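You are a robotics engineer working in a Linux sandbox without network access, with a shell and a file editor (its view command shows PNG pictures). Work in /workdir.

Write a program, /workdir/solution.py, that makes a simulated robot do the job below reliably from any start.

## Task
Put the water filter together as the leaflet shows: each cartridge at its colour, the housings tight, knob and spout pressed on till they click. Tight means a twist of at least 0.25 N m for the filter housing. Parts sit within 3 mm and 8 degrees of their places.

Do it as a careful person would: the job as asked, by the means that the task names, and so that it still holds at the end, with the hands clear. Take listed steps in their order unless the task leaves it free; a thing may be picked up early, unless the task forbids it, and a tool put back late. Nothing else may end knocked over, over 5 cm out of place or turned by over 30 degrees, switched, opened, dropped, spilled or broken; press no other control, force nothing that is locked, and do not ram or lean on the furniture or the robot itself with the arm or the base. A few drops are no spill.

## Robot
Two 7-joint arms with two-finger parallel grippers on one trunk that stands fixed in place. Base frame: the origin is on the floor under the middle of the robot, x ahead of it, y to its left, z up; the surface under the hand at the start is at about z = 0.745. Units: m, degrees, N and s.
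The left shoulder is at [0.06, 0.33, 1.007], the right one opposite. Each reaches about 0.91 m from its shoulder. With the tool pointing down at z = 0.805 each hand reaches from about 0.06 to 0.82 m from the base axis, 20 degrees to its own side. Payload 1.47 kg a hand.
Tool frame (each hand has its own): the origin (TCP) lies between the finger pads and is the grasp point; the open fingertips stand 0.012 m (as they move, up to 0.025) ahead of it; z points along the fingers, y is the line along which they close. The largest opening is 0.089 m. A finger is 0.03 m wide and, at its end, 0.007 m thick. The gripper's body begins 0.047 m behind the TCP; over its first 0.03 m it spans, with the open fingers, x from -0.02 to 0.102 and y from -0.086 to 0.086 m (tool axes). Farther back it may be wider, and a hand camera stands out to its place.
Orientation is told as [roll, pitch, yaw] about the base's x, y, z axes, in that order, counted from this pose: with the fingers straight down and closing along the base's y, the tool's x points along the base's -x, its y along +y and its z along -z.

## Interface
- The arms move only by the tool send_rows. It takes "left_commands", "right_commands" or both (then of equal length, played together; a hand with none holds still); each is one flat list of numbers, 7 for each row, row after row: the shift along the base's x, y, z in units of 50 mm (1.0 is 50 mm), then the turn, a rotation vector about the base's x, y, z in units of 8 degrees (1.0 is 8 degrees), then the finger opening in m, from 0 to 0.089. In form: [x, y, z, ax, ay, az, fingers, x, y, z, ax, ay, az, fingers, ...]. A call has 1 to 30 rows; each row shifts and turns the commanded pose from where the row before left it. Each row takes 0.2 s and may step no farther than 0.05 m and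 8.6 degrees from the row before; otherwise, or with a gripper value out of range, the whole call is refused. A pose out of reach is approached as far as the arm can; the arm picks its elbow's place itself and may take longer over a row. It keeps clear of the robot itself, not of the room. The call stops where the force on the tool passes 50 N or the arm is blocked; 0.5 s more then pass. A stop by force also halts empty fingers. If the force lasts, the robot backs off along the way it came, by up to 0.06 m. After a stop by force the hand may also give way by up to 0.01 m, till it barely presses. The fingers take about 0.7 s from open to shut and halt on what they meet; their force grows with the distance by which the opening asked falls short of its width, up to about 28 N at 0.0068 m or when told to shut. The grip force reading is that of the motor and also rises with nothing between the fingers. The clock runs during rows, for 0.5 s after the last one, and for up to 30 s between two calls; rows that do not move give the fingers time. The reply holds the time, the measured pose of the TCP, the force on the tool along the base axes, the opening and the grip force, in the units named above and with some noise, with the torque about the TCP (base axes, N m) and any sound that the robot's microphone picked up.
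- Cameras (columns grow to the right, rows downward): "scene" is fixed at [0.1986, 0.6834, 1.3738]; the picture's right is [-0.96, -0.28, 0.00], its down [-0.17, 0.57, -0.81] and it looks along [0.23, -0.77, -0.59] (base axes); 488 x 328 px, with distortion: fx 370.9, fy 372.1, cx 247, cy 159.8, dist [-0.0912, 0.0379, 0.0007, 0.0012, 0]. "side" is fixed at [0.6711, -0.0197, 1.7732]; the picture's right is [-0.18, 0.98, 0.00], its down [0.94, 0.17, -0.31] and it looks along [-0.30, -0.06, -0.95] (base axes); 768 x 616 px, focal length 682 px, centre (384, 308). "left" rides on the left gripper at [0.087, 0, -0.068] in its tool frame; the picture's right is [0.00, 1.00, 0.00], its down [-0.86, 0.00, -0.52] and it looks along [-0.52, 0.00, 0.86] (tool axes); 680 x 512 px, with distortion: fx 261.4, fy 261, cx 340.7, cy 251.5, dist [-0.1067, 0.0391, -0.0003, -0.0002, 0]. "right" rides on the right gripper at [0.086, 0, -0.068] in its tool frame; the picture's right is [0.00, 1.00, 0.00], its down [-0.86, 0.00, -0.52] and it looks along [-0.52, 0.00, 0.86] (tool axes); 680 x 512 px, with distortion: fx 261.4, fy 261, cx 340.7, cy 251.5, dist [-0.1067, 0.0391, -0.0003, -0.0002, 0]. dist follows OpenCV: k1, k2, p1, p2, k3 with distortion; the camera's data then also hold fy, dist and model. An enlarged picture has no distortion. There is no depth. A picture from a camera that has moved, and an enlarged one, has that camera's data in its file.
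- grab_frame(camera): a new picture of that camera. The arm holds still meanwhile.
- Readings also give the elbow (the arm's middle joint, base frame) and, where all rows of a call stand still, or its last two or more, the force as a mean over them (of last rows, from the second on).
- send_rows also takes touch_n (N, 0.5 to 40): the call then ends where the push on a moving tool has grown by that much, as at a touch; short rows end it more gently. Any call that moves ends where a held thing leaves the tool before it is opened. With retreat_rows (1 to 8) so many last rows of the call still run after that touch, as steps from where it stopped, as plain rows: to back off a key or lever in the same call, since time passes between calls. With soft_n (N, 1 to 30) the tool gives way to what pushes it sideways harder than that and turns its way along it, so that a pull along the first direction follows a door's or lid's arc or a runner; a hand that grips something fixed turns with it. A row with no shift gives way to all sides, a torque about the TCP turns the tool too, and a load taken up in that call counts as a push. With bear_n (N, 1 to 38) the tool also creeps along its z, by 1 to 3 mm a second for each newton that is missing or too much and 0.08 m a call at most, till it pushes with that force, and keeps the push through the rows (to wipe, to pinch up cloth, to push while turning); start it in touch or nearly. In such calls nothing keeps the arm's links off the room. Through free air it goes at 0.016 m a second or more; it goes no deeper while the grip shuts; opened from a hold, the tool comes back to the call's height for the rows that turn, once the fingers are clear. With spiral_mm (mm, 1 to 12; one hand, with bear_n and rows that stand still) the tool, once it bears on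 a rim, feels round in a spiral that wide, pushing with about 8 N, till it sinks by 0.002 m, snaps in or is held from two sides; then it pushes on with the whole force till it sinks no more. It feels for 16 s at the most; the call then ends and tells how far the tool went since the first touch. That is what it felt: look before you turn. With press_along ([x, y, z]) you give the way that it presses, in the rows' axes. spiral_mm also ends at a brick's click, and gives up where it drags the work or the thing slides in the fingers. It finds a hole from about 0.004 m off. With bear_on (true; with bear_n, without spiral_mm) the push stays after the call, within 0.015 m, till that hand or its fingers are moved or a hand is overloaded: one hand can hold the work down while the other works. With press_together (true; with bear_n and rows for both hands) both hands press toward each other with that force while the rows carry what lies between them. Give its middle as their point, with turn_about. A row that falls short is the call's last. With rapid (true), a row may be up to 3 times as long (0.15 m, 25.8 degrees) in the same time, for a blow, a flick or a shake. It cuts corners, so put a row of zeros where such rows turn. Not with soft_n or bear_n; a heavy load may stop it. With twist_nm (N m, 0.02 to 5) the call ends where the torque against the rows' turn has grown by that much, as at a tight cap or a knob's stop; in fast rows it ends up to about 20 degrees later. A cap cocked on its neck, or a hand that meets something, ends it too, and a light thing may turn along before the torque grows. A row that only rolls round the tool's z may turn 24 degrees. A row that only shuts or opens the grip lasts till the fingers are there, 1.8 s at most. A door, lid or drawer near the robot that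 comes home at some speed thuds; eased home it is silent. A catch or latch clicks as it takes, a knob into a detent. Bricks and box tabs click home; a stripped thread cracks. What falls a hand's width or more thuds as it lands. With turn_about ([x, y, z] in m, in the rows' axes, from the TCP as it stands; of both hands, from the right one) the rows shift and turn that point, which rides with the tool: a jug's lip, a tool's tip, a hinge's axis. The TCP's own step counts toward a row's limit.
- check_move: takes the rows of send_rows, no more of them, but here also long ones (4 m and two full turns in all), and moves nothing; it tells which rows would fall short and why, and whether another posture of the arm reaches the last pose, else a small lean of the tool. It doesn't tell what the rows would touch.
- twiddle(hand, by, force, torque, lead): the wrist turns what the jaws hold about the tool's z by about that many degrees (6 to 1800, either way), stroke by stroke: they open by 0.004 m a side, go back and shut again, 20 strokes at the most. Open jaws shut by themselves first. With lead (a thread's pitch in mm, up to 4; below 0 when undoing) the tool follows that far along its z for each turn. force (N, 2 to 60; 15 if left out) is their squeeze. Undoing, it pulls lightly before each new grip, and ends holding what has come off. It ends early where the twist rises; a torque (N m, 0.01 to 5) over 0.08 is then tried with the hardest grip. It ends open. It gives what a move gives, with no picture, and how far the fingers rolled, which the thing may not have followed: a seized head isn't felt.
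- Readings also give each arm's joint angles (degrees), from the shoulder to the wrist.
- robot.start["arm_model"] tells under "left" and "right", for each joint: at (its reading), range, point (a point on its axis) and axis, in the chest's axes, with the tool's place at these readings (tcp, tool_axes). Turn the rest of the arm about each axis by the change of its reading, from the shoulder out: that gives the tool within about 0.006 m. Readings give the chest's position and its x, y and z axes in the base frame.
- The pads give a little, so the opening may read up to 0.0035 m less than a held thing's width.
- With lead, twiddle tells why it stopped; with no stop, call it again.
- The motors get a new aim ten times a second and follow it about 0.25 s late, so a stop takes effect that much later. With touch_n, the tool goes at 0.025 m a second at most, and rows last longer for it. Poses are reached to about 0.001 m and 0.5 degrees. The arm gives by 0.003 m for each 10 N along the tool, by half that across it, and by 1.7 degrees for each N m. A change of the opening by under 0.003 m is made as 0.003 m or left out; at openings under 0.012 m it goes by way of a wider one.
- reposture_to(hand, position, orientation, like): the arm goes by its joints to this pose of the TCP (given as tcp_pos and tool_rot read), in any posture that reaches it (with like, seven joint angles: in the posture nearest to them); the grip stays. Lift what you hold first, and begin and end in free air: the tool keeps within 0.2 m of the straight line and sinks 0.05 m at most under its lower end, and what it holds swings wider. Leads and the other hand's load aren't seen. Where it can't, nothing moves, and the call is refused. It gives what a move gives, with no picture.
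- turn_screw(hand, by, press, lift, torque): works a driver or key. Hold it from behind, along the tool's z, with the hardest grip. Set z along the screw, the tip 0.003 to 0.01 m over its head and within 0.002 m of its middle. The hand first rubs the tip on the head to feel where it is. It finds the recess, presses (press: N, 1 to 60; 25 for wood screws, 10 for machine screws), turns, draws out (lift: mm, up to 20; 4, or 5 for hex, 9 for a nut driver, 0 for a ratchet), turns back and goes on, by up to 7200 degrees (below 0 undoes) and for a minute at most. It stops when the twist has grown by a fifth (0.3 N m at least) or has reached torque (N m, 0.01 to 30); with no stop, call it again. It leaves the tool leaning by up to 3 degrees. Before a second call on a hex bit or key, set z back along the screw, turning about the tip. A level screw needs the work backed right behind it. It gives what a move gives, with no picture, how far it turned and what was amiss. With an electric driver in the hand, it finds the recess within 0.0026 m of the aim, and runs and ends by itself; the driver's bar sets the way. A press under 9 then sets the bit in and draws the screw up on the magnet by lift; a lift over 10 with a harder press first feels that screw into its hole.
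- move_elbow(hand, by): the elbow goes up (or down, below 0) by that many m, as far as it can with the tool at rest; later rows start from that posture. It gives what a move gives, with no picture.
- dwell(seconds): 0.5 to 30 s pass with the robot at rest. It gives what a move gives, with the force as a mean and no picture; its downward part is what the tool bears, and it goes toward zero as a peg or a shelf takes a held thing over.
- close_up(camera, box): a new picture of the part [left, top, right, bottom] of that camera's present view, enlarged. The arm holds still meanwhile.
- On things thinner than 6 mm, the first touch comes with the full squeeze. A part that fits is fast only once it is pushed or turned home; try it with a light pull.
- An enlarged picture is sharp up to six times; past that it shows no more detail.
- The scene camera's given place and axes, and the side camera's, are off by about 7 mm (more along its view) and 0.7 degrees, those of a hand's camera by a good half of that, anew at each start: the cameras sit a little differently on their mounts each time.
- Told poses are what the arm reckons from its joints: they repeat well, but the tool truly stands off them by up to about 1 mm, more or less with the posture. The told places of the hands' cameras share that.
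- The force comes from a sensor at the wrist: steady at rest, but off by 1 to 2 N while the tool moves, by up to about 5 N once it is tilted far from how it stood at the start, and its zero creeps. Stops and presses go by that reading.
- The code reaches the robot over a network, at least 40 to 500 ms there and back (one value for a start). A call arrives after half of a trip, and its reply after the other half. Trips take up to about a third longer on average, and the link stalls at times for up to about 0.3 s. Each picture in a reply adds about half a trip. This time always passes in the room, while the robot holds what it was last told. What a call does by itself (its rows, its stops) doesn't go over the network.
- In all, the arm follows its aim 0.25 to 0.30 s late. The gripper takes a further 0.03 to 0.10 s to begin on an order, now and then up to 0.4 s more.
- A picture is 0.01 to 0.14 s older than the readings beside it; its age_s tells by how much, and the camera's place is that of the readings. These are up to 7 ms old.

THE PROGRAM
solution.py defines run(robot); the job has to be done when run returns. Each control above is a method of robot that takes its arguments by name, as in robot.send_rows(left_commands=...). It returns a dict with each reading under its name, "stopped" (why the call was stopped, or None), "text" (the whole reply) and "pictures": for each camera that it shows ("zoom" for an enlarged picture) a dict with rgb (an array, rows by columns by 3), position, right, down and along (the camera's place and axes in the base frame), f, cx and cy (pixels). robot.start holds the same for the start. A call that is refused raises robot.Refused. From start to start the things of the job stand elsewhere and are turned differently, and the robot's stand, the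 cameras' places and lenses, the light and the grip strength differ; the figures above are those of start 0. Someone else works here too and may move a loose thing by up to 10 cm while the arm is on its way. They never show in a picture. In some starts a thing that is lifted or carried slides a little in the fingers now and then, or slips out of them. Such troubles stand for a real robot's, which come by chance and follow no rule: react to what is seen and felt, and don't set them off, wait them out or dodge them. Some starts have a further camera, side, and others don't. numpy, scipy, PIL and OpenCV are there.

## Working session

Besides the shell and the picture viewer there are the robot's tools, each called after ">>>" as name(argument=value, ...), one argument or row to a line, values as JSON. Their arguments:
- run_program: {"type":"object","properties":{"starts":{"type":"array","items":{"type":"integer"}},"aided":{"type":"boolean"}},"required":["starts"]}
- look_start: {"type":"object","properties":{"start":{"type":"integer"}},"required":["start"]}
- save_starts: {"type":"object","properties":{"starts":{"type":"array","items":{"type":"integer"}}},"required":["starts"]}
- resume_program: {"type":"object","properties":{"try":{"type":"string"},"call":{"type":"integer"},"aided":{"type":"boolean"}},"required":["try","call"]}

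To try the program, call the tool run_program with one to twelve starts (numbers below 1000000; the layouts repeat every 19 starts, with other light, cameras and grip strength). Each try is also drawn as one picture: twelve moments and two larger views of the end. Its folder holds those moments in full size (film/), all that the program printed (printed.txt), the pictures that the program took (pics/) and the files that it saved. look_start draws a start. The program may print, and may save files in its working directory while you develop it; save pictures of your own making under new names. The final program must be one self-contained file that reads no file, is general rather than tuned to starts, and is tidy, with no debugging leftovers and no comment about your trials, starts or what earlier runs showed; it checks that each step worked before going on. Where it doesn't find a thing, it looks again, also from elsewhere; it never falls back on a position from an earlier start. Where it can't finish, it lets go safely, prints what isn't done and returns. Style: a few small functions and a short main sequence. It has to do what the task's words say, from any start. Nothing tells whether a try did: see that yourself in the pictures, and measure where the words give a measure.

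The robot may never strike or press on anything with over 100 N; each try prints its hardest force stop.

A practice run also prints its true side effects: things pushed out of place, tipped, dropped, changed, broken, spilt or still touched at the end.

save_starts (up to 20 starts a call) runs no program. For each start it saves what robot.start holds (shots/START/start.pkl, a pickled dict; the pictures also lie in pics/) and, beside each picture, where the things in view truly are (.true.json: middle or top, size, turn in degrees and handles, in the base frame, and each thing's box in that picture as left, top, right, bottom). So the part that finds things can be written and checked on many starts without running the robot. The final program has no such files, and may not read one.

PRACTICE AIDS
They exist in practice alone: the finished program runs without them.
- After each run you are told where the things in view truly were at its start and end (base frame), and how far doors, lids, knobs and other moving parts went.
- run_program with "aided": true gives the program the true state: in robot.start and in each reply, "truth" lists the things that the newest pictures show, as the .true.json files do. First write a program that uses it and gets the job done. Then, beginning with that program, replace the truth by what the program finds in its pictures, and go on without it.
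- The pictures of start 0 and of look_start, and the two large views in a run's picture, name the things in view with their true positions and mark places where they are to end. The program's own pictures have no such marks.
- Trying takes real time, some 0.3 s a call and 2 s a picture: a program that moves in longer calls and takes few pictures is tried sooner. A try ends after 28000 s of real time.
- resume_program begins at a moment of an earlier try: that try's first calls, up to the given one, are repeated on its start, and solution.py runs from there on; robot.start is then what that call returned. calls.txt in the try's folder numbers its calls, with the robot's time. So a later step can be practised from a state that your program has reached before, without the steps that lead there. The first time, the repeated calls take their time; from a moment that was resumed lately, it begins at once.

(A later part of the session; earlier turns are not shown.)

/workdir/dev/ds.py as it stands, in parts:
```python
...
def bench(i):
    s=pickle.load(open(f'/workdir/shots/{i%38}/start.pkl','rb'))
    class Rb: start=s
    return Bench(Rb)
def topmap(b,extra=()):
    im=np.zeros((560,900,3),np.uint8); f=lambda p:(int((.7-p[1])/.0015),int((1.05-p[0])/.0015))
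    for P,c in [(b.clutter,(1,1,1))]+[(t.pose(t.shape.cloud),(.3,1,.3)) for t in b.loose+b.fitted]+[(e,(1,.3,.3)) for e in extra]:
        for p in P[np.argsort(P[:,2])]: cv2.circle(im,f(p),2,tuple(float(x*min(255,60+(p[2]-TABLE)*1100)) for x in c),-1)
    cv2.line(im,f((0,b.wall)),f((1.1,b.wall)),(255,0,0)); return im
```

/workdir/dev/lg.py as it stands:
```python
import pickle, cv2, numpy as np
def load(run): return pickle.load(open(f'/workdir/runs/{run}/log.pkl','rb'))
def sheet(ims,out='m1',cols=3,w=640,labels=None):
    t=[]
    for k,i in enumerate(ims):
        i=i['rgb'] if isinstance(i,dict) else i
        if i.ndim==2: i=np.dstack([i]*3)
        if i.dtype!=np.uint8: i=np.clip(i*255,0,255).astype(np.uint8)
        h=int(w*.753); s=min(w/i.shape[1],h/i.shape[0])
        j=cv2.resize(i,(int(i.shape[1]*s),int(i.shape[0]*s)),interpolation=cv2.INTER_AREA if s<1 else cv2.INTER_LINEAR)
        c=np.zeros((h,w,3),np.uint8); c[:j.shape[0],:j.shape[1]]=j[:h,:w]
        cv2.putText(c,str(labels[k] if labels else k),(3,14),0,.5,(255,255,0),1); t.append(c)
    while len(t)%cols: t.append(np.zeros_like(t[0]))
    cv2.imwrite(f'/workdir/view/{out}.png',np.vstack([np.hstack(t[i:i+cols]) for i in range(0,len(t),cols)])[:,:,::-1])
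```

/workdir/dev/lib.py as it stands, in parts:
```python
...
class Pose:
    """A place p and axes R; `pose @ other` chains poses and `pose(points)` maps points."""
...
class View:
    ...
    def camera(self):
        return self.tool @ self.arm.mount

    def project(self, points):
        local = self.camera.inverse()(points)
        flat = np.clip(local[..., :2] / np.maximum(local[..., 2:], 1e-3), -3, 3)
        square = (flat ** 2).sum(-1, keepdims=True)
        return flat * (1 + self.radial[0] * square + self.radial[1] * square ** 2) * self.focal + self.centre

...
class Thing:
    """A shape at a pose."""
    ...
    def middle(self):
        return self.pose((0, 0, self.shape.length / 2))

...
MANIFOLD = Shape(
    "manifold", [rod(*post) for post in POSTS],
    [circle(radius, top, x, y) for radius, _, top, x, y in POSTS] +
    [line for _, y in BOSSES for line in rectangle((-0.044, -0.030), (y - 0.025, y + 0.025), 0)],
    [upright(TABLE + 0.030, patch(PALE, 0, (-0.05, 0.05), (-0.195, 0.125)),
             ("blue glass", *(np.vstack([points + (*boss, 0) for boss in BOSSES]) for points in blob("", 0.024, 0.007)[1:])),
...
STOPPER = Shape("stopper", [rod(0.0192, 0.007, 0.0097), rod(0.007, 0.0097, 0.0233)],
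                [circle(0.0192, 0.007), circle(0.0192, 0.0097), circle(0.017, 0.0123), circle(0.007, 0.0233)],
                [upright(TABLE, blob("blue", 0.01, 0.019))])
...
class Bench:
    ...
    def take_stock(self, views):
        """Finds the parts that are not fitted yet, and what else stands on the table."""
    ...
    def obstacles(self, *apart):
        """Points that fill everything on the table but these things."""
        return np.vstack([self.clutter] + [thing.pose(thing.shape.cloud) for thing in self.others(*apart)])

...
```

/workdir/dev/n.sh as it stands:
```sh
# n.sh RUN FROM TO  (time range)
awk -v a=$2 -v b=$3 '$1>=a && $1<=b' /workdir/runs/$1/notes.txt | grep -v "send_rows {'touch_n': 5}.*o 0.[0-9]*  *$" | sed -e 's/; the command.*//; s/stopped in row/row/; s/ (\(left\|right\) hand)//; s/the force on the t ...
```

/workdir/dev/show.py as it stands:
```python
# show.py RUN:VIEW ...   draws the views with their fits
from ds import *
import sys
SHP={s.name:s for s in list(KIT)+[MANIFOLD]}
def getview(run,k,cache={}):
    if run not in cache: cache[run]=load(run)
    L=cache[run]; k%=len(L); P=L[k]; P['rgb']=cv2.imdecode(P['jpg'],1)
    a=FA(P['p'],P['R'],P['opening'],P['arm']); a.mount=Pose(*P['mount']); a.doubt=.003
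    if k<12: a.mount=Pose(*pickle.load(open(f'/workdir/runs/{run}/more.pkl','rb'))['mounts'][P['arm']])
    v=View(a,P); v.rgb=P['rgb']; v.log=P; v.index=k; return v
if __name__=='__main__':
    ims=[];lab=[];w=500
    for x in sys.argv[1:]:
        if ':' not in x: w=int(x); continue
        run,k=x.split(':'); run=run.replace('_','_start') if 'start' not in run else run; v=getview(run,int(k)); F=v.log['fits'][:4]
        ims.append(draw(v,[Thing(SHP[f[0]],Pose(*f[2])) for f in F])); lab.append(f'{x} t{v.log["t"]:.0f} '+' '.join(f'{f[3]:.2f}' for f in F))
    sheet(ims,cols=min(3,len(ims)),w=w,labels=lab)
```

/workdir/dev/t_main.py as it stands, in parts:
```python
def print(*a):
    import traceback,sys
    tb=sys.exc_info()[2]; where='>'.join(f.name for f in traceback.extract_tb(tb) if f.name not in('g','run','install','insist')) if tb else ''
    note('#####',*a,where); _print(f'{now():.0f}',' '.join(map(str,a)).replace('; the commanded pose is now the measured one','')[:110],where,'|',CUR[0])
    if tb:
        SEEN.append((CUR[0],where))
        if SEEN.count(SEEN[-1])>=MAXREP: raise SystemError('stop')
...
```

View /workdir/start0/pics/000_side.png

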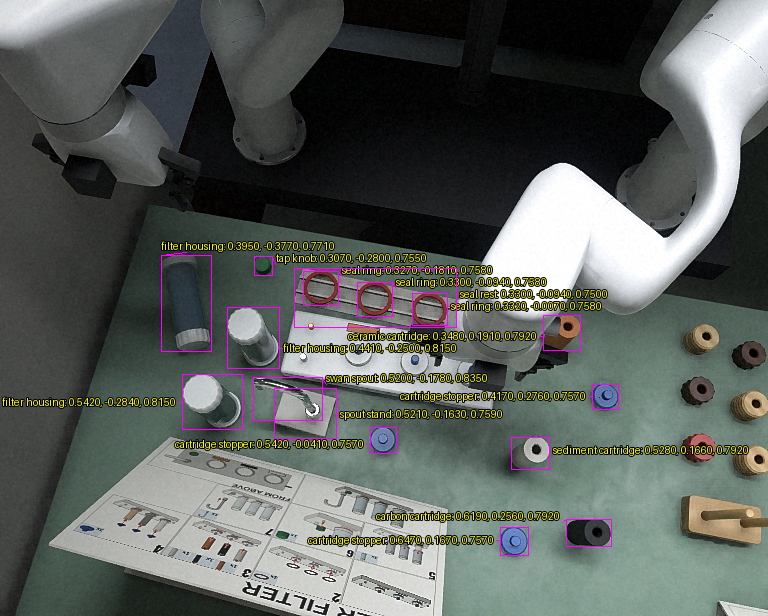

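>>> run_program(
  starts=[39,47,52,56,2,16],
)

```text
start 39: the program ran to its end; ended at 1286 s after 644 calls; force stops 0; side effects: none; picture: runs/028_start39/film.png
truly, at the start (base frame, m): seal ring middle [0.435, 0.148, 0.758], turned -1.0 degrees; sediment cartridge middle [0.666, 0.189, 0.792], turned -19.0 degrees; cartridge stopper middle [0.522, 0.366, 0.757], turned 63.0 degrees; seal ring middle [0.433, 0.061, 0.758], turned -1.0 degrees; carbon cartridge middle [0.559, 0.269, 0.792], turned 19.0 degrees; cartridge stopper middle [0.738, 0.265, 0.757], turned -8.0 degrees; seal ring middle [0.431, -0.026, 0.758], turned -1.0 degrees; ceramic cartridge middle [0.466, 0.243, 0.792], turned -128.0 degrees; cartridge stopper middle [0.683, 0.08, 0.757], turned 53.0 degrees; filter housing middle [0.752, -0.243, 0.771], turned -129.0 degrees; filter housing middle [0.656, -0.266, 0.771], turned 76.0 degrees; filter housing middle [0.493, -0.254, 0.771], turned -6.0 degrees; swan spout middle [0.677, -0.065, 0.835], turned -78.0 degrees; tap knob middle [0.456, -0.13, 0.755], turned -68.0 degrees; seal rest middle [0.433, 0.061, 0.75], turned -91.0 degrees; spout stand middle [0.674, -0.05, 0.759], turned -78.0 degrees
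truly, at the end (base frame, m): seal ring middle [0.575, 0.0, 0.777], turned -59.0 degrees; sediment cartridge middle [0.575, 0.17, 0.834], turned -30.0 degrees; cartridge stopper middle [0.575, 0.17, 0.888], turned 43.0 degrees; seal ring middle [0.575, 0.085, 0.777], turned 51.0 degrees; carbon cartridge middle [0.575, 0.085, 0.834], turned 10.0 degrees; cartridge stopper middle [0.575, 0.0, 0.887], turned -28.0 degrees; seal ring middle [0.575, 0.17, 0.777], turned 44.0 degrees; ceramic cartridge middle [0.575, 0.0, 0.834], turned -148.0 degrees; cartridge stopper middle [0.576, 0.085, 0.887], turned 46.0 degrees; filter housing middle [0.575, 0.0, 0.85], turned 63.0 degrees; filter housing middle [0.575, 0.085, 0.85], turned 168.0 degrees; filter housing middle [0.575, 0.17, 0.85], turned -176.0 degrees; swan spout middle [0.6, -0.106, 0.854], turned -88.0 degrees; tap knob middle [0.549, -0.078, 0.785], turned -69.0 degrees; spout stand middle [0.674, -0.05, 0.759], turned -78.0 degrees; seal rest middle [0.433, 0.061, 0.75], turned -91.0 degrees

start 47: the program ran to its end; ended at 570 s after 331 calls; force stops 0; side effects: none; picture: runs/028_start47/film.png
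truly, at the start (base frame, m): seal ring middle [0.394, 0.177, 0.758], turned 5.0 degrees; sediment cartridge middle [0.678, 0.288, 0.792], turned 4.0 degrees; cartridge stopper middle [0.611, 0.151, 0.757], turned -123.0 degrees; seal ring middle [0.401, 0.09, 0.758], turned 5.0 degrees; carbon cartridge middle [0.522, 0.299, 0.792], turned -158.0 degrees; cartridge stopper middle [0.587, 0.361, 0.757], turned -38.0 degrees; seal ring middle [0.409, 0.004, 0.758], turned 5.0 degrees; ceramic cartridge middle [0.598, 0.276, 0.792], turned -106.0 degrees; cartridge stopper middle [0.686, 0.182, 0.757], turned -43.0 degrees; filter housing middle [0.689, -0.229, 0.771], turned 75.0 degrees; filter housing middle [0.599, -0.325, 0.771], turned 127.0 degrees; filter housing middle [0.5, -0.208, 0.771], turned 93.0 degrees; swan spout middle [0.654, -0.12, 0.835], turned -99.0 degrees; tap knob middle [0.417, -0.129, 0.755], turned 125.0 degrees; brown studded roller middle [0.415, 0.585, 0.76], turned -90.0 degrees; red studded roller middle [0.42, 0.66, 0.76], turned -90.0 degrees
truly, at the end (base frame, m): 
387 Trouble with the stopper: stopped in row 7 (left hand): the held thing left the tool take>rise>go | stop-sed
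478 Trouble with the stopper: it is not where it was take>find_again | stop-car
524 Trouble with the stopper: it is not where it was take>find_again | stop-car
569 Trouble with the stopper: it is not where it was take>find_again | stop-car

start 52: the program ran to its end; ended at 523 s after 287 calls; force stops 0; side effects: none; picture: runs/028_start52/film.png
truly, at the start (base frame, m): seal ring middle [0.399, 0.067, 0.758], turned -1.0 degrees; sediment cartridge middle [0.652, 0.172, 0.792], turned -146.0 degrees; cartridge stopper middle [0.38, 0.375, 0.757], turned 149.0 degrees; seal ring middle [0.397, -0.02, 0.758], turned -1.0 degrees; carbon cartridge middle [0.459, 0.38, 0.792], turned -58.0 degrees; cartridge stopper middle [0.662, 0.284, 0.757], turned -114.0 degrees; seal ring middle [0.395, -0.107, 0.758], turned -1.0 degrees; ceramic cartridge middle [0.5, 0.271, 0.792], turned -146.0 degrees; cartridge stopper middle [0.667, 0.448, 0.757], turned 87.0 degrees; filter housing middle [0.709, -0.207, 0.771], turned -180.0 degrees; filter housing middle [0.538, -0.336, 0.771], turned 88.0 degrees; filter housing middle [0.551, -0.223, 0.771], turned 118.0 degrees; swan spout middle [0.648, 0.017, 0.835], turned -67.0 degrees; tap knob middle [0.474, -0.135, 0.755], turned 53.0 degrees; seal rest middle [0.397, -0.02, 0.75], turned -91.0 degrees; spout stand middle [0.643, 0.031, 0.759], turned -67.0 degrees
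truly, at the end (base frame, m): seal ring middle [0.525, 0.085, 0.777], turned -10.0 degrees; sediment cartridge middle [0.525, 0.17, 0.834], turned -146.0 degrees; cartridge stopper middle [0.525, 0.17, 0.887], turned 119.0 degrees; seal ring middle [0.525, 0.0, 0.777], turned -3.0 degrees; carbon cartridge middle [0.525, 0.085, 0.834], turned -98.0 degrees; cartridge stopper middle [0.525, 0.085, 0.887], turned -143.0 degrees; seal ring middle [0.525, 0.17, 0.777], turned 23.0 degrees; ceramic cartridge middle [0.525, 0.0, 0.834], turned -176.0 degrees; cartridge stopper middle [0.667, 0.448, 0.757], turned 87.0 degrees; filter housing middle [0.709, -0.207, 0.771], turned -180.0 degrees; filter housing middle [0.538, -0.336, 0.771], turned 88.0 degrees; filter housing middle [0.551, -0.223, 0.771], turned 118.0 degrees; swan spout middle [0.648, 0.017, 0.835], turned -67.0 degrees; tap knob middle [0.474, -0.135, 0.755], turned 53.0 degrees; seal rest middle [0.396, -0.019, 0.75], turned -91.0 degrees
463 Trouble with the stopper: no hand can get at it take>choose | stop-cer
488 Trouble with the stopper: no hand can get at it take>choose | stop-cer
522 Trouble with the stopper: no hand can get at it take>choose | stop-cer

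start 56: the program ran to its end; ended at 1431 s after 642 calls; force stops 0; side effects: none; picture: runs/028_start56/film.png
truly, at the start (base frame, m): seal ring middle [0.46, 0.167, 0.758], turned -3.0 degrees; sediment cartridge middle [0.761, 0.246, 0.792], turned -72.0 degrees; cartridge stopper middle [0.449, 0.384, 0.757], turned 98.0 degrees; seal ring middle [0.456, 0.081, 0.758], turned -3.0 degrees; carbon cartridge middle [0.655, 0.331, 0.792], turned 64.0 degrees; cartridge stopper middle [0.816, 0.371, 0.757], turned -77.0 degrees; seal ring middle [0.453, -0.006, 0.758], turned -3.0 degrees; ceramic cartridge middle [0.633, 0.256, 0.792], turned -156.0 degrees; cartridge stopper middle [0.707, 0.087, 0.757], turned -157.0 degrees; filter housing middle [0.644, -0.162, 0.815], turned -25.0 degrees; filter housing middle [0.616, -0.254, 0.771], turned -79.0 degrees; filter housing middle [0.482, -0.263, 0.771], turned 0.0 degrees; swan spout middle [0.678, -0.068, 0.835], turned -103.0 degrees; tap knob middle [0.427, -0.097, 0.755], turned 99.0 degrees; seal rest middle [0.456, 0.081, 0.75], turned -93.0 degrees; spout stand middle [0.681, -0.053, 0.759], turned -103.0 degrees
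truly, at the end (base frame, m): seal ring middle [0.575, 0.17, 0.777], turned 15.0 degrees; sediment cartridge middle [0.575, 0.17, 0.834], turned -81.0 degrees; cartridge stopper middle [0.575, 0.17, 0.887], turned 68.0 degrees; seal ring middle [0.575, 0.085, 0.777], turned 2.0 degrees; carbon cartridge middle [0.575, 0.085, 0.834], turned 4.0 degrees; cartridge stopper middle [0.575, 0.0, 0.887], turned -117.0 degrees; seal ring middle [0.575, 0.001, 0.777], turned -11.0 degrees; ceramic cartridge middle [0.575, 0.0, 0.834], turned -175.0 degrees; cartridge stopper middle [0.575, 0.085, 0.888], turned 175.0 degrees; filter housing middle [0.575, 0.17, 0.85], turned -16.0 degrees; filter housing middle [0.575, 0.085, 0.85], turned 151.0 degrees; filter housing middle [0.575, 0.0, 0.85], turned 69.0 degrees; swan spout middle [0.6, -0.106, 0.854], turned -88.0 degrees; tap knob middle [0.549, -0.078, 0.785], turned 0.0 degrees; spout stand middle [0.681, -0.052, 0.759], turned -103.0 degrees; leaflet middle [0.874, -0.043, 0.878], turned -98.0 degrees
461 Trouble with the stopper: the fingers did not close on it take>seize | stop-car

start 2: the program ran to its end; ended at 1494 s after 741 calls; force stops 0; side effects: none; picture: runs/028_start2/film.png
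truly, at the start (base frame, m): seal ring middle [0.438, 0.182, 0.758], turned 12.0 degrees; sediment cartridge middle [0.726, 0.267, 0.792], turned 109.0 degrees; cartridge stopper middle [0.747, 0.142, 0.757], turned 113.0 degrees; seal ring middle [0.456, 0.097, 0.758], turned 12.0 degrees; carbon cartridge middle [0.572, 0.34, 0.792], turned 105.0 degrees; cartridge stopper middle [0.423, 0.341, 0.757], turned 7.0 degrees; seal ring middle [0.474, 0.012, 0.758], turned 12.0 degrees; ceramic cartridge middle [0.594, 0.249, 0.792], turned -42.0 degrees; cartridge stopper middle [0.614, 0.45, 0.757], turned -140.0 degrees; filter housing middle [0.686, -0.196, 0.771], turned 177.0 degrees; filter housing middle [0.686, -0.364, 0.771], turned -71.0 degrees; filter housing middle [0.542, -0.247, 0.771], turned -179.0 degrees; swan spout middle [0.753, 0.028, 0.835], turned -52.0 degrees; tap knob middle [0.494, -0.112, 0.755], turned 51.0 degrees; seal rest middle [0.456, 0.097, 0.75], turned -78.0 degrees; ribbed roller middle [0.455, 0.51, 0.765], turned -90.0 degrees
truly, at the end (base frame, m): seal ring middle [0.575, 0.17, 0.777], turned -31.0 degrees; sediment cartridge middle [0.575, 0.17, 0.834], turned 96.0 degrees; cartridge stopper middle [0.576, 0.085, 0.887], turned 103.0 degrees; seal ring middle [0.575, 0.085, 0.777], turned 16.0 degrees; carbon cartridge middle [0.575, 0.085, 0.834], turned 75.0 degrees; cartridge stopper middle [0.576, 0.17, 0.887], turned -17.0 degrees; seal ring middle [0.576, 0.0, 0.777], turned 11.0 degrees; ceramic cartridge middle [0.575, 0.0, 0.834], turned -121.0 degrees; cartridge stopper middle [0.575, -0.001, 0.887], turned 120.0 degrees; filter housing middle [0.575, 0.17, 0.85], turned -151.0 degrees; filter housing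 middle [0.575, 0.0, 0.85], turned 36.0 degrees; filter housing middle [0.575, 0.085, 0.85], turned -173.0 degrees; swan spout middle [0.724, -0.08, 0.754], turned 38.0 degrees; tap knob middle [0.549, -0.078, 0.785], turned -84.0 degrees; seal rest middle [0.457, 0.098, 0.75], turned -78.0 degrees
1253 Trouble with the spout: the manifold does not show clearly put>line_up | spou-0.16
1324 Trouble with the spout: it does not sit in the fingers as it should put>line_up | spou-0.16
1419 Trouble with the spout: it does not sit in its place put>check_seated | spou-0.16
1441 Trouble with the spout: it is not in sight take | spou-0.16
1468 Trouble with the spout: it is not in sight take | spou-0.16
1494 Trouble with the spout: it is not in sight take | spou-0.16

start 16: the program ran to its end; ended at 1367 s after 624 calls; force stops 0; side effects: none; picture: runs/028_start16/film.png
truly, at the start (base frame, m): seal ring middle [0.451, 0.047, 0.758], turned 7.0 degrees; sediment cartridge middle [0.645, 0.106, 0.792], turned -78.0 degrees; cartridge stopper middle [0.682, 0.027, 0.757], turned 168.0 degrees; seal ring middle [0.462, -0.039, 0.758], turned 7.0 degrees; carbon cartridge middle [0.639, 0.195, 0.792], turned 31.0 degrees; cartridge stopper middle [0.462, 0.229, 0.757], turned 116.0 degrees; seal ring middle [0.473, -0.125, 0.758], turned 7.0 degrees; ceramic cartridge middle [0.562, 0.158, 0.792], turned 153.0 degrees; cartridge stopper middle [0.689, -0.069, 0.757], turned -16.0 degrees; filter housing middle [0.728, -0.349, 0.771], turned 97.0 degrees; filter housing middle [0.554, -0.433, 0.771], turned 51.0 degrees; filter housing middle [0.562, -0.316, 0.771], turned 90.0 degrees; swan spout middle [0.741, -0.173, 0.835], turned -65.0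 degrees; tap knob middle [0.469, -0.215, 0.755], turned -76.0 degrees; red studded roller middle [0.47, 0.51, 0.76], turned -90.0 degrees; end knob middle [0.465, 0.582, 0.757], turned 0.0 degrees
truly, at the end (base frame, m): seal ring middle [0.575, 0.02, 0.777], turned 7.0 degrees; sediment cartridge middle [0.575, 0.02, 0.834], turned -88.0 degrees; cartridge stopper middle [0.575, -0.15, 0.887], turned -142.0 degrees; seal ring middle [0.575, -0.065, 0.777], turned 4.0 degrees; carbon cartridge middle [0.575, -0.065, 0.834], turned 10.0 degrees; cartridge stopper middle [0.575, 0.02, 0.887], turned 96.0 degrees; seal ring middle [0.575, -0.15, 0.777], turned -2.0 degrees; ceramic cartridge middle [0.575, -0.15, 0.834], turned 133.0 degrees; cartridge stopper middle [0.576, -0.065, 0.887], turned 14.0 degrees; filter housing middle [0.575, -0.065, 0.85], turned 38.0 degrees; filter housing middle [0.575, 0.02, 0.85], turned 87.0 degrees; filter housing middle [0.575, -0.15, 0.85], turned 9.0 degrees; swan spout middle [0.599, -0.256, 0.854], turned -90.0 degrees; tap knob middle [0.549, -0.228, 0.785], turned -137.0 degrees; spout stand middle [0.735, -0.16, 0.759], turned -65.0 degrees; seal rest middle [0.462, -0.039, 0.75], turned -83.0 degrees
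```

```bash
cd /workdir && sh dev/n.sh 028_start47 370 570 260; echo; sh dev/n.sh 028_start52 440 530 300; echo; sh dev/n.sh 028_start2 1225 1450 200; echo; sh dev/n.sh 028_start56 440 470
```

```text
376 c229 find_again True v35 [0.5865 0.3604 0.745 ] 0.80 0.79
385 c236 seize 0.014 [-0.0001 0.0003 0.0399]
387 c237 l {} [0.5868 0.3603 0.9369] F [ 0.1 -0.5 -0.4] o 0.0 row 7: the held thing left the tool
387 c237 ##### Trouble with the stopper: row 7: the held thing left the tool
409 c253 stock v36 [('sto', 0.686, 0.182, 0.757, 0), ('sto', 0.549, 0.371, 0.757, 0), ('sto', 0.612, 0.152, 0.757, 0), ('hou', 0.498, -0.208, 0.771, 89), ('hou', 0.688, -0.228, 0.771, 89), ('hou', 0.595, -0.322, 0.771, 89), ('kno', 0.417, -0.129, 0.754, 0), ('
409 c253 ===== stop-sed
409 c253 choose stopper [0.686 0.182 0.757] left tilt 0 roll 3 cpu 3.9
432 c259 find_again True v40 [0.6857 0.1816 0.745 ] 0.73 0.74
441 c266 seize 0.014 [0.0002 0.0004 0.0396]
448 c270 fit line_up v41 stopper 0.96 d [0.1 0.4 0.4] r [ 0.2 0.5 -0. ] at [0.5261 0.17 0.9026]
448 c270 fit line_up v41 sediment 0.92 d [0.1 0. 0. ] r [ 0. 0. -0.] at [0.5255 0.1698 0.787 ]
453 c275 fit line_up v42 stopper 0.96 d [-0.1 0.1 -0.2] r [-0. -0.2 0. ] at [0.5252 0.1705 0.9021]
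453 c275 fit line_up v42 sediment 0.90 d [0.1 0.2 0. ] r [ 0. 0. -0.] at [0.5255 0.17 0.787 ]
461 c280 l {'touch_n': 4} [0.5261 0.1704 0.9186] F [-0.1 -0.5 -0.5] o 0.0136 row 15: TOUCH
464 c281 l {'bear_n': 15} [0.5281 0.1694 0.9134] F [-3.7 0.8 14.6] o 0.0136 
464 c281 lower [ 2.8 -0.9 -1. ]
467 c284 fit check_seated v43 stopper 0.87 d [ 0.6 -0. 0. ] r [0. 0. 0.] at [0.526 0.1698 0.875 ]
467 c284 put 
467 c284 ===== stop-car
467 c284 choose stopper [0.549 0.371 0.757] left tilt 0 roll -15 cpu 3.5
478 c289 ##### Trouble with the stopper: it is not where it was take>find_again
501 c304 stock v45 [('sto', 0.611, 0.153, 0.757, 0), ('sto', 0.553, 0.37, 0.757, 0), ('hou', 0.498, -0.208, 0.771, 89), ('hou', 0.688, -0.229, 0.771, 89), ('hou', 0.598, -0.325, 0.771, 89), ('kno', 0.417, -0.129, 0.754, 0), ('spo', 0.657, -0.093, 0.832, 1)]
501 c304 ===== stop-car
501 c304 choose stopper [0.553 0.37 0.757] left tilt 0 roll -15 cpu 3.7
524 c310 ##### Trouble with the stopper: it is not where it was take>find_again
547 c325 stock v50 [('sto', 0.608, 0.152, 0.757, 0), ('sto', 0.554, 0.37, 0.757, 0), ('hou', 0.598, -0.325, 0.771, 89), ('hou', 0.498, -0.208, 0.771, 89), ('hou', 0.688, -0.228, 0.771, 89), ('kno', 0.417, -0.129, 0.754, 0), ('spo', 0.658, -0.093, 0.832, 1)]
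547 c325 ===== stop-car
547 c325 choose stopper [0.554 0.37 0.757] left tilt 0 roll -15 cpu 3.6
569 c331 ##### Trouble with the stopper: it is not where it was take>find_again

440 c245 seize 0.014 [-0.0006 0.0003 0.0395]
448 c249 fit line_up v35 stopper 0.94 d [-0.3 0. 0.2] r [-0.3 -0.4 0. ] at [0.5236 0.0846 0.9022]
448 c249 fit line_up v35 carbon ca 0.90 d [-0.3 0.3 0. ] r [0. 0. 0.] at [0.5243 0.0848 0.787 ]
457 c254 l {'touch_n': 4} [0.5257 0.0845 0.9171] F [0.4 0.2 0.6] o 0.014 row 15: TOUCH
460 c255 l {'bear_n': 15} [0.5275 0.0834 0.9138] F [-3.2 2.4 14.6] o 0.014 
460 c255 lower [ 2.1 -1.3 -0.5]
463 c258 fit check_seated v36 stopper 0.83 d [ 0.4 -0.2 0. ] r [0. 0. 0.] at [0.5249 0.0844 0.875 ]
463 c258 put 
463 c258 ===== stop-cer
463 c258 ##### Trouble with the stopper: no hand can get at it take>choose
488 c273 stock v37 [('sto', 0.667, 0.449, 0.757, 0), ('hou', 0.536, -0.336, 0.771, 89), ('hou', 0.548, -0.224, 0.771, 89), ('hou', 0.709, -0.209, 0.771, 89), ('kno', 0.473, -0.136, 0.754, 0), ('spo', 0.637, 0.042, 0.832, 1)]
488 c273 ===== stop-cer
488 c273 ##### Trouble with the stopper: no hand can get at it take>choose
522 c287 stock v41 [('sto', 0.667, 0.449, 0.757, 0), ('hou', 0.537, -0.336, 0.771, 89), ('hou', 0.548, -0.224, 0.771, 89), ('hou', 0.708, -0.209, 0.771, 89), ('kno', 0.473, -0.136, 0.754, 0), ('spo', 0.637, 0.043, 0.832, 1)]
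522 c287 ===== stop-cer
522 c287 ##### Trouble with the stopper: no hand can get at it take>choose

1229 c590 find_again True v65 [0.7354 0.0507 0.755 ] 0.85 0.86 0.38 0.36 0.61 0.28 0.39 0.49 0.34 0.34 0.48 0.49 0.21
1241 c597 seize 0.0713 [-0.0513 -0.0301 0.115 ]
1249 c601 fit line_up v66 spout 0.71 d [-1.7 1.2 2. ] r [ 0.8 1.1 -0.1] at [ 0.5971 -0.0768 0.8131]
1249 c601 fit line_up v66 manifold 0.47 d [ 0.3 -0.5 0. ] r [0. 0. 0.] at [0.5753 0.0846 0.775 ]
1253 c606 fit line_up v67 spout 0.73 d [-0.3 0.2 -0.3] r [0. 0.1 0.3] at [ 0.5998 -0.0775 0.8113]
1253 c606 fit line_up v67 manifold 0.00 d [0. 0. 0.] r [0. 0. 0.] at [0.575 0.0851 0.775 ]
1253 c606 ##### Trouble with the spout: the manifold does not show clearly put>line_up
1265 c611 r {'touch_n': 4} [0.7555 0.0229 0.8956] F [ 0.8 -0.3 -0.2] o 0.0713 row 15: TOUCH
1290 c628 stock v68 [('spo', 0.743, 0.05, 0.832, 1)]
1290 c628 ===== spou-0.16
1290 c628 choose spout [0.743 0.05 0.832] right tilt 24 roll 11 cpu 0.1
1305 c634 find_again True v72 [0.7346 0.0532 0.755 ] 0.51 0.59 0.31 0.56 0.23 0.30 0.26 0.36 0.28 0.35 0.43 0.27 0.45
1317 c641 seize 0.0713 [-0.0525 -0.0299 0.115 ]
1324 c645 fit line_up v73 spout 0.29 d [-0.9 1.3 0.5] r [ 0.9 -0. 0.8] at [ 0.5982 -0.0773 0.8119]
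1324 c645 ##### Trouble with the spout: it does not sit in the fingers as it should put>line_up
1338 c650 r {'touch_n': 4} [0.7561 0.0255 0.8826] F [ 0.8 -0.7 -0.8] o 0.0713 row 22: TOUCH
1362 c667 stock v74 [('spo', 0.742, 0.056, 0.832, 1)]
1362 c667 ===== spou-0.16
1362 c667 choose spout [0.742 0.056 0.832] right tilt 24 roll 2 cpu 0.1
1378 c673 find_again False v78 [0.7286 0.0582 0.755 ] 0.55 0.55 0.22 0.34 0.46 0.46 0.41 0.26 0.20 0.19 0.42 0.47 0.32
1378 c673 choose spout [0.73 0.056 0.832] right tilt 24 roll 11 cpu 0.1
1385 c678 find_again True v79 [0.7346 0.0599 0.755 ] 0.43 0.50 0.43 0.54 0.22 0.32 0.41 0.21 0.39 0.40 0.18 0.11 0.48
1396 c685 seize 0.0716 [-0.0518 -0.0294 0.116 ]
1404 c689 fit line_up v80 spout 0.43 d [-2.6 1.1 -1. ] r [ 0.4 0.6 -0. ] at [ 0.5964 -0.0773 0.8101]
1404 c689 fit line_up v80 manifold 0.62 d [-1.6 -0.9 0. ] r [ 0. 0. -0.] at [0.5735 0.0841 0.775 ]
1413 c694 r {'touch_n': 4} [ 0.5994 -0.1089 0.9058] F [ 0.8 -1. 0.1] o 0.0716 row 19: TOUCH
1416 c695 r {'bear_n': 15} [ 0.6029 -0.1086 0.905 ] F [ 2.2 -2. 14.7] o 0.0713 
1416 c695 lower [4.2 0.2 1.8]
1419 c698 fit check_seated v81 spout 0.25 d [-1.9 -0.1 0. ] r [0. 0. 0.5] at [ 0.5973 -0.078 0.775 ]
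1419 c698 ##### Trouble with the spout: it does not sit in its place put>check_seated
1441 c713 stock v82 []
1441 c713 ===== spou-0.16
1441 c713 ##### Trouble with the spout: it is not in sight take

441 c237 fit check_seated v34 stopper 0.78 d [ 0.6 -0.5 0. ] r [0. 0. 0.] at [0.5758 0.1698 0.875 ]
441 c237 put 
441 c237 ===== stop-car
441 c237 choose stopper [0.707 0.088 0.757] left tilt 0 roll 1 cpu 0.7
450 c242 find_again True v35 [0.7068 0.0874 0.745 ] 0.81 0.82
461 c249 ##### Trouble with the stopper: the fingers did not close on it take>seize
```

View /workdir/runs/028_start52/film.png

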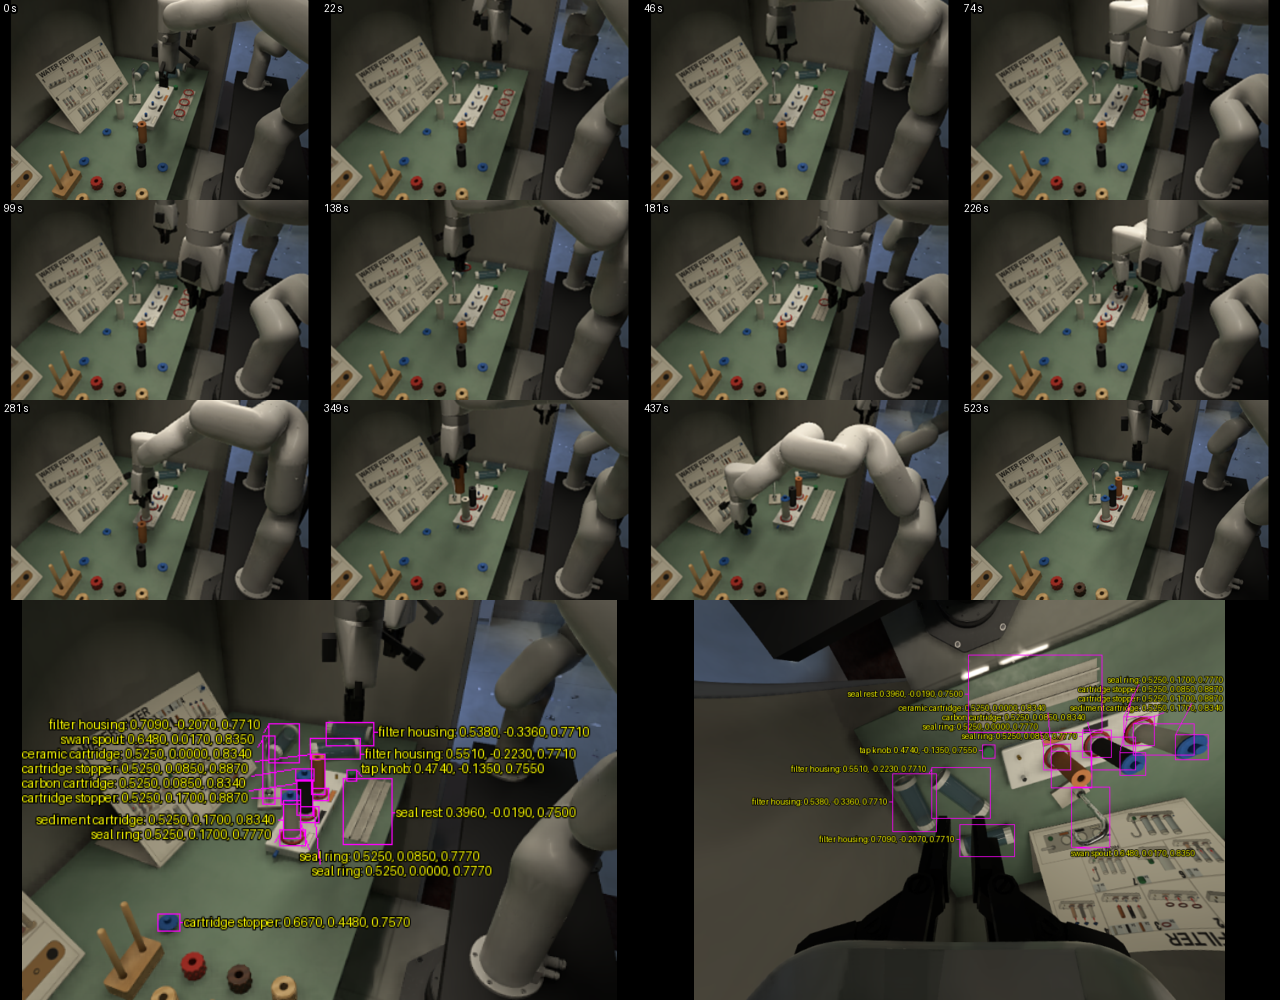

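```bash
cd /workdir/dev && cat ds.py t_plan.py; python show.py 028_2:66 028_2:67 028_2:72 028_2:73 028_2:80 028_2:81
```

```text
from lib import *
from lg import *
import json,glob
class FA:
    def __init__(s,p,R,w,name): s.pose=Pose(p,R); s.w=w; s.mount=CAMERA; s.doubt=.008; s.name=name
    def read(s,k): return s.w
def truth(i):
    T={}
    for j in (i%19,i%19+19):
        for f in glob.glob(f'/workdir/shots/{j}/pics/*.true.json'):
            for t in json.load(open(f))['things']: T[(t['name'],round(t['centre'][0],2),round(t['centre'][1],2))]=t
    return list(T.values())
def startviews(i):
    s=pickle.load(open(f'/workdir/shots/{i}/start.pkl','rb'))
    class Rb: start=s
    out=[]
    for n in('left','right'):
        v=View(Arm(Rb,n),s['pictures'][n]); v.rgb=s['pictures'][n]['rgb']; v.truth=json.load(open(f'/workdir/shots/{i}/pics/000_{n}.true.json'))['things']; out.append(v)
    return out
def survey(run):
    out=[];arms={}
    for P in load(run):
        a=arms.setdefault(P['arm'],FA(P['p'],P['R'],P['opening'],P['arm'])); a.pose=Pose(P['p'],P['R']); a.w=P['opening']
        v=View(a,P); v.rgb=P['rgb']; v.truth=P.get('truth'); out.append(v)
    return out
def oldlog(run):
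    out=[];arms={}
    for P in load(run):
        n=P['cam']; r=P['r']; a=arms.setdefault(n,FA((0,0,0),np.eye(3),0,n)); a.doubt=.003
        a.pose=Pose(r[n+'_tcp_pos'],tool_axes(*r[n+'_tool_rot'][::-1])); a.w=r[n+'_opening']
        v=View(a,P); v.rgb=P['rgb']; v.tag=P['tag']; v.truth=r.get('truth'); out.append(v)
    return out
def draw(v,things,reach=.001,others=()):
    im=v.rgb.copy()
    if np.median(im)<70: im=np.clip(im*(90/np.median(im)),0,255).astype(np.uint8)
    for t in things:
        m=t.match(v,reach,others)
        if not m: continue
        _,p,px,n,f=m[0]
        u=v.project(t.pose(p)); m=np.abs(((u-px)*n).sum(1))
        for a,ok,mm in zip(u,f,m): cv2.circle(im,(int(a[0]*8),int(a[1]*8)),12,(255,255,0) if ok and mm<.0004 else (255,0,255),-1,cv2.LINE_AA,3)
    return im
def views(run,final=True):
    out=[];arms={}
    try: more=pickle.load(open(f'/workdir/runs/{run}/more.pkl','rb'))
    except Exception: more={}
    for P in load(run):
        P['rgb']=cv2.imdecode(P['jpg'],1)
        a=arms.setdefault(P['arm'],FA(P['p'],P['R'],P['opening'],P['arm'])); a.pose=Pose(P['p'],P['R']); a.w=P['opening']; a.mount=Pose(*P['mount']); a.doubt=.003
        v=View(a,P); v.rgb=P['rgb']; v.log=P; out.append(v)
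    for n,m in more.get('mounts',{}).items(): arms[n].mount=Pose(*m)
    return out,more
def bench(i):
    s=pickle.load(open(f'/workdir/shots/{i%38}/start.pkl','rb'))
    class Rb: start=s
    return Bench(Rb)
def topmap(b,extra=()):
    im=np.zeros((560,900,3),np.uint8); f=lambda p:(int((.7-p[1])/.0015),int((1.05-p[0])/.0015))
    for P,c in [(b.clutter,(1,1,1))]+[(t.pose(t.shape.cloud),(.3,1,.3)) for t in b.loose+b.fitted]+[(e,(1,.3,.3)) for e in extra]:
        for p in P[np.argsort(P[:,2])]: cv2.circle(im,f(p),2,tuple(float(x*min(255,60+(p[2]-TABLE)*1100)) for x in c),-1)
    cv2.line(im,f((0,b.wall)),f((1.1,b.wall)),(255,0,0)); return im
from ds import *
import sys,time,t_det
from t_det import SH
def from_truth(i):
    b=bench(i); T=truth(i); U={}
    for t in T: U[(t['name'],round(t['centre'][0]/.03+.37),round(t['centre'][1]/.03+.37))]=t
    T=list(U.values()); m=json.load(open('man.json'))[str(i)]
    b.manifold=Thing(MANIFOLD,Pose((*m,.775))); b.wall=min(b.manifold.pose.p[1]-.52,-.415)
    cl=[b.manifold.pose(grid((-0.05,0.05),(-0.195,0.125),(-0.028,0),step=0.005))]
    for t in T:
        c=np.array(t['centre'])
        if t['name'] in SH:
            sh=SH[t['name']][0]
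            if sh is SPOUT: R=euler(t['yaw'],2); p=np.r_[c[:2]-.0285*R[:2,0],.755]
            elif t['tilt']>45: R=euler(t['yaw'],90); p=c-.07*R[:,2]
            else: R=np.eye(3); p=np.r_[c[:2],t['foot_top_z'][0]]
            th=Thing(sh,Pose(p,R))
            if not any(o.shape is sh and np.linalg.norm(o.middle-th.middle)<.02 for o in b.loose): b.loose.append(th)
    b.clutter=np.vstack(cl); return b
def seats(b):
    m=b.manifold
    for p in BOSSES: yield Seat(RING,m,(*p,.0232),.01)
    for p,sh in zip(BOSSES,CARTRIDGES.values()): yield Seat(sh,m,(*p,.012),.018)
    for p in BOSSES: yield Seat(STOPPER,m,(*p,.1005),.007)
    for p in BOSSES: yield Seat(HOUSING,m,(*p,.0128),.113)
    yield Seat(KNOB,m,(*KNOB_PIN,0),.012); yield Seat(SPOUT,m,(*SPOUT_PIN,0),.016,-90)
if __name__=='__main__':
  for i in map(int,sys.argv[1:]):
    b=from_truth(i); o=f'{i}:'; t0=time.time()
    for s in seats(b):
        C=[t for t in b.loose if t.shape is s.shape]
        if not C: o+=' '+s.shape.name[:3]+'?'; continue
        t=min(C,key=lambda t:np.linalg.norm(t.middle-s.pose.p))
        try:
            a,g,G=choose(b,t,GRIPS[t.shape],b.arms,s); c=stance(b,a,t,g.hold,g.opening,b.obstacles(t))[0]; d=s.stance(b,a,g.hold,g.opening,t)[0]
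            o+=f' {t.shape.name[:3]}{a.name[0].upper()}{angle((t.pose@G).axis,-UP):.0f}:{c:.0f}/{d:.0f}'
        except Trouble as e: o+=f' {t.shape.name[:3]}FAIL'
        b.loose.remove(t); t.pose=s.pose; b.fitted.append(t)
        if t.shape in PUSHES:
            try: choose(b,t,PUSHES[t.shape],b.arms)
            except Trouble: o+=' PUSHFAIL'
    print(o,f'{time.time()-t0:.0f}s',flush=True)
```

View /workdir/view/m1.png

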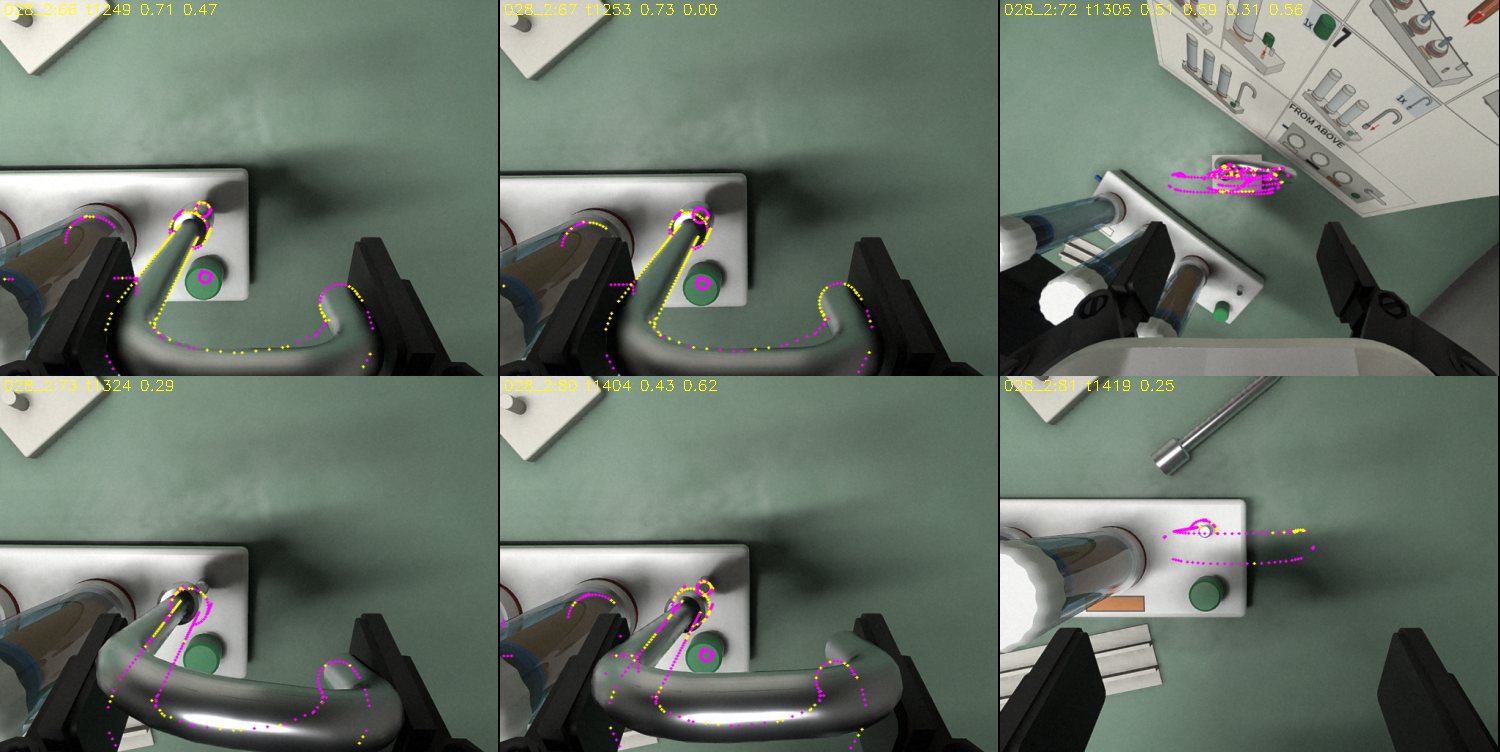

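```bash
cd /workdir/dev && cat lg.py; cat > t_52.py <<'E'
from show import *
run='028_start52'; V=[getview(run,k) for k in range(37,41)]
m=pickle.load(open(f'/workdir/runs/{run}/more.pkl','rb'))
b=bench(14); b.manifold=Thing(MANIFOLD,Pose(*m['manifold'])); b.take_stock(V)
print([(t.shape.name,t.middle.round(3)) for t in b.loose])
t=[t for t in b.loose if t.shape is STOPPER and t.middle[1]>.4][0]
o=b.obstacles(t); d=np.linalg.norm(o-t.middle,axis=1); print(o[np.argsort(d)[:8]].round(3))
sheet([topmap(b),V[0].rgb,V[2].rgb],cols=3,w=600)
E
python t_52.py
```

```text
import pickle, cv2, numpy as np
def load(run): return pickle.load(open(f'/workdir/runs/{run}/log.pkl','rb'))
def sheet(ims,out='m1',cols=3,w=640,labels=None):
    t=[]
    for k,i in enumerate(ims):
        i=i['rgb'] if isinstance(i,dict) else i
        if i.ndim==2: i=np.dstack([i]*3)
        if i.dtype!=np.uint8: i=np.clip(i*255,0,255).astype(np.uint8)
        h=int(w*.753); s=min(w/i.shape[1],h/i.shape[0])
        j=cv2.resize(i,(int(i.shape[1]*s),int(i.shape[0]*s)),interpolation=cv2.INTER_AREA if s<1 else cv2.INTER_LINEAR)
        c=np.zeros((h,w,3),np.uint8); c[:j.shape[0],:j.shape[1]]=j[:h,:w]
        cv2.putText(c,str(labels[k] if labels else k),(3,14),0,.5,(255,255,0),1); t.append(c)
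    while len(t)%cols: t.append(np.zeros_like(t[0]))
    cv2.imwrite(f'/workdir/view/{out}.png',np.vstack([np.hstack(t[i:i+cols]) for i in range(0,len(t),cols)])[:,:,::-1])
[('stopper', array([0.667, 0.449, 0.757])), ('housing', array([ 0.536, -0.336,  0.771])), ('housing', array([ 0.548, -0.224,  0.771])), ('housing', array([ 0.709, -0.209,  0.771])), ('knob', array([ 0.473, -0.136,  0.754])), ('spout', array([0.637, 0.042, 0.832])), ('carbon cartridge', array([0.524, 0.085, 0.792]))]
[[0.668 0.484 0.777]
 [0.664 0.484 0.777]
 [0.672 0.484 0.777]
 [0.668 0.488 0.769]
 [0.664 0.488 0.769]
 [0.66  0.484 0.777]
 [0.66  0.488 0.769]
 [0.656 0.484 0.777]]
```

View /workdir/view/m1.png

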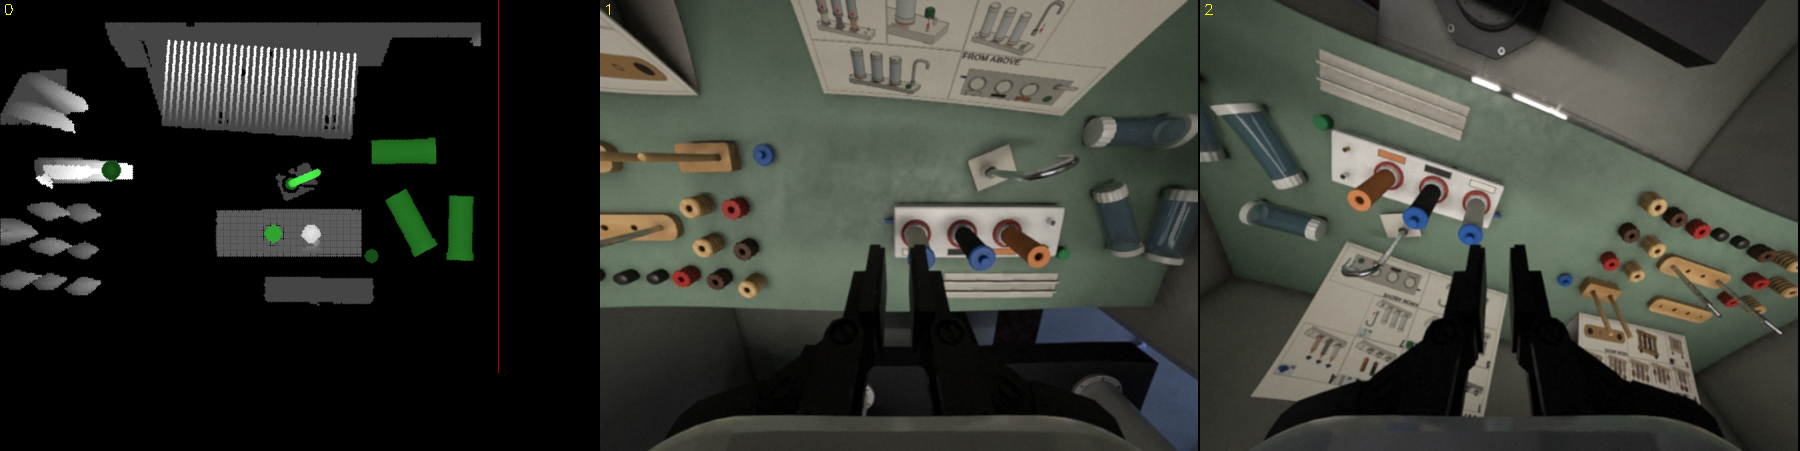

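```bash
cd /workdir/dev && cat > t_ex0.py <<'E'
from show import *
ims=[];lab=[]
for run in('026_start39','026_start56'):
    m=pickle.load(open(f'/workdir/runs/{run}/more.pkl','rb'))
    for t,k in m['ex']:
        print(run,k,t['name'],t['centre'],t['tilt'],t['yaw'],t.get('foot_top_z'))
        for j in (0,1):
            v=getview(run,k+j); u=v.project(np.array(t['centre'])); r=int(max(t['size'])*.75*v.focal[0]/np.linalg.norm(v.camera.p-t['centre']))+10
            ims.append(cv2.getRectSubPix(v.rgb,(int(2*r*1.33),2*r),tuple(map(float,u)))); lab.append(f"{run[-2:]}:{k+j} {t['tilt']}")
sheet(ims,cols=8,w=220,labels=lab)
E
python t_ex0.py
```

```text
026_start39 4 seal ring [0.433, 0.14, 0.758] 0 2.0 [0.756, 0.76]
026_start39 6 sediment cartridge [0.809, 0.065, 0.761] 90 180.0 [0.741, 0.782]
026_start39 8 cartridge stopper [0.505, 0.268, 0.758] 29 -167.0 [0.736, 0.78]
026_start39 10 seal ring [0.475, 0.028, 0.754] 15 -96.0 [0.742, 0.766]
026_start39 12 carbon cartridge [0.486, 0.163, 0.762] 90 175.0 [0.741, 0.783]
026_start39 14 cartridge stopper [0.683, 0.283, 0.758] 29 -12.0 [0.734, 0.782]
026_start39 16 seal ring [0.454, -0.007, 0.755] 17 21.0 [0.743, 0.767]
026_start39 18 cartridge stopper [0.655, 0.091, 0.758] 0 122.0 [0.745, 0.77]
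026_start39 20 swan spout [0.726, -0.131, 0.76] 98 -131.0 [0.739, 0.782]
026_start39 22 tap knob [0.468, -0.042, 0.76] 31 26.0 [0.743, 0.777]
026_start56 4 sediment cartridge [0.749, 0.175, 0.762] 90 9.0 [0.743, 0.781]
026_start56 6 cartridge stopper [0.448, 0.367, 0.758] 29 96.0 [0.737, 0.779]
026_start56 8 seal ring [0.475, 0.105, 0.757] 158 48.0 [0.741, 0.774]
026_start56 10 carbon cartridge [0.565, 0.444, 0.762] 90 38.0 [0.739, 0.785]
026_start56 12 cartridge stopper [0.757, 0.361, 0.758] 0 -73.0 [0.745, 0.77]
026_start56 14 seal ring [0.453, -0.006, 0.758] 0 -2.0 [0.756, 0.76]
026_start56 16 cartridge stopper [0.647, 0.031, 0.757] 180 103.0 [0.745, 0.77]
026_start56 18 swan spout [0.632, -0.113, 0.768] 70 -129.0 [0.705, 0.832]
026_start56 20 tap knob [0.41, -0.052, 0.755] 180 -46.0 [0.745, 0.765]
```

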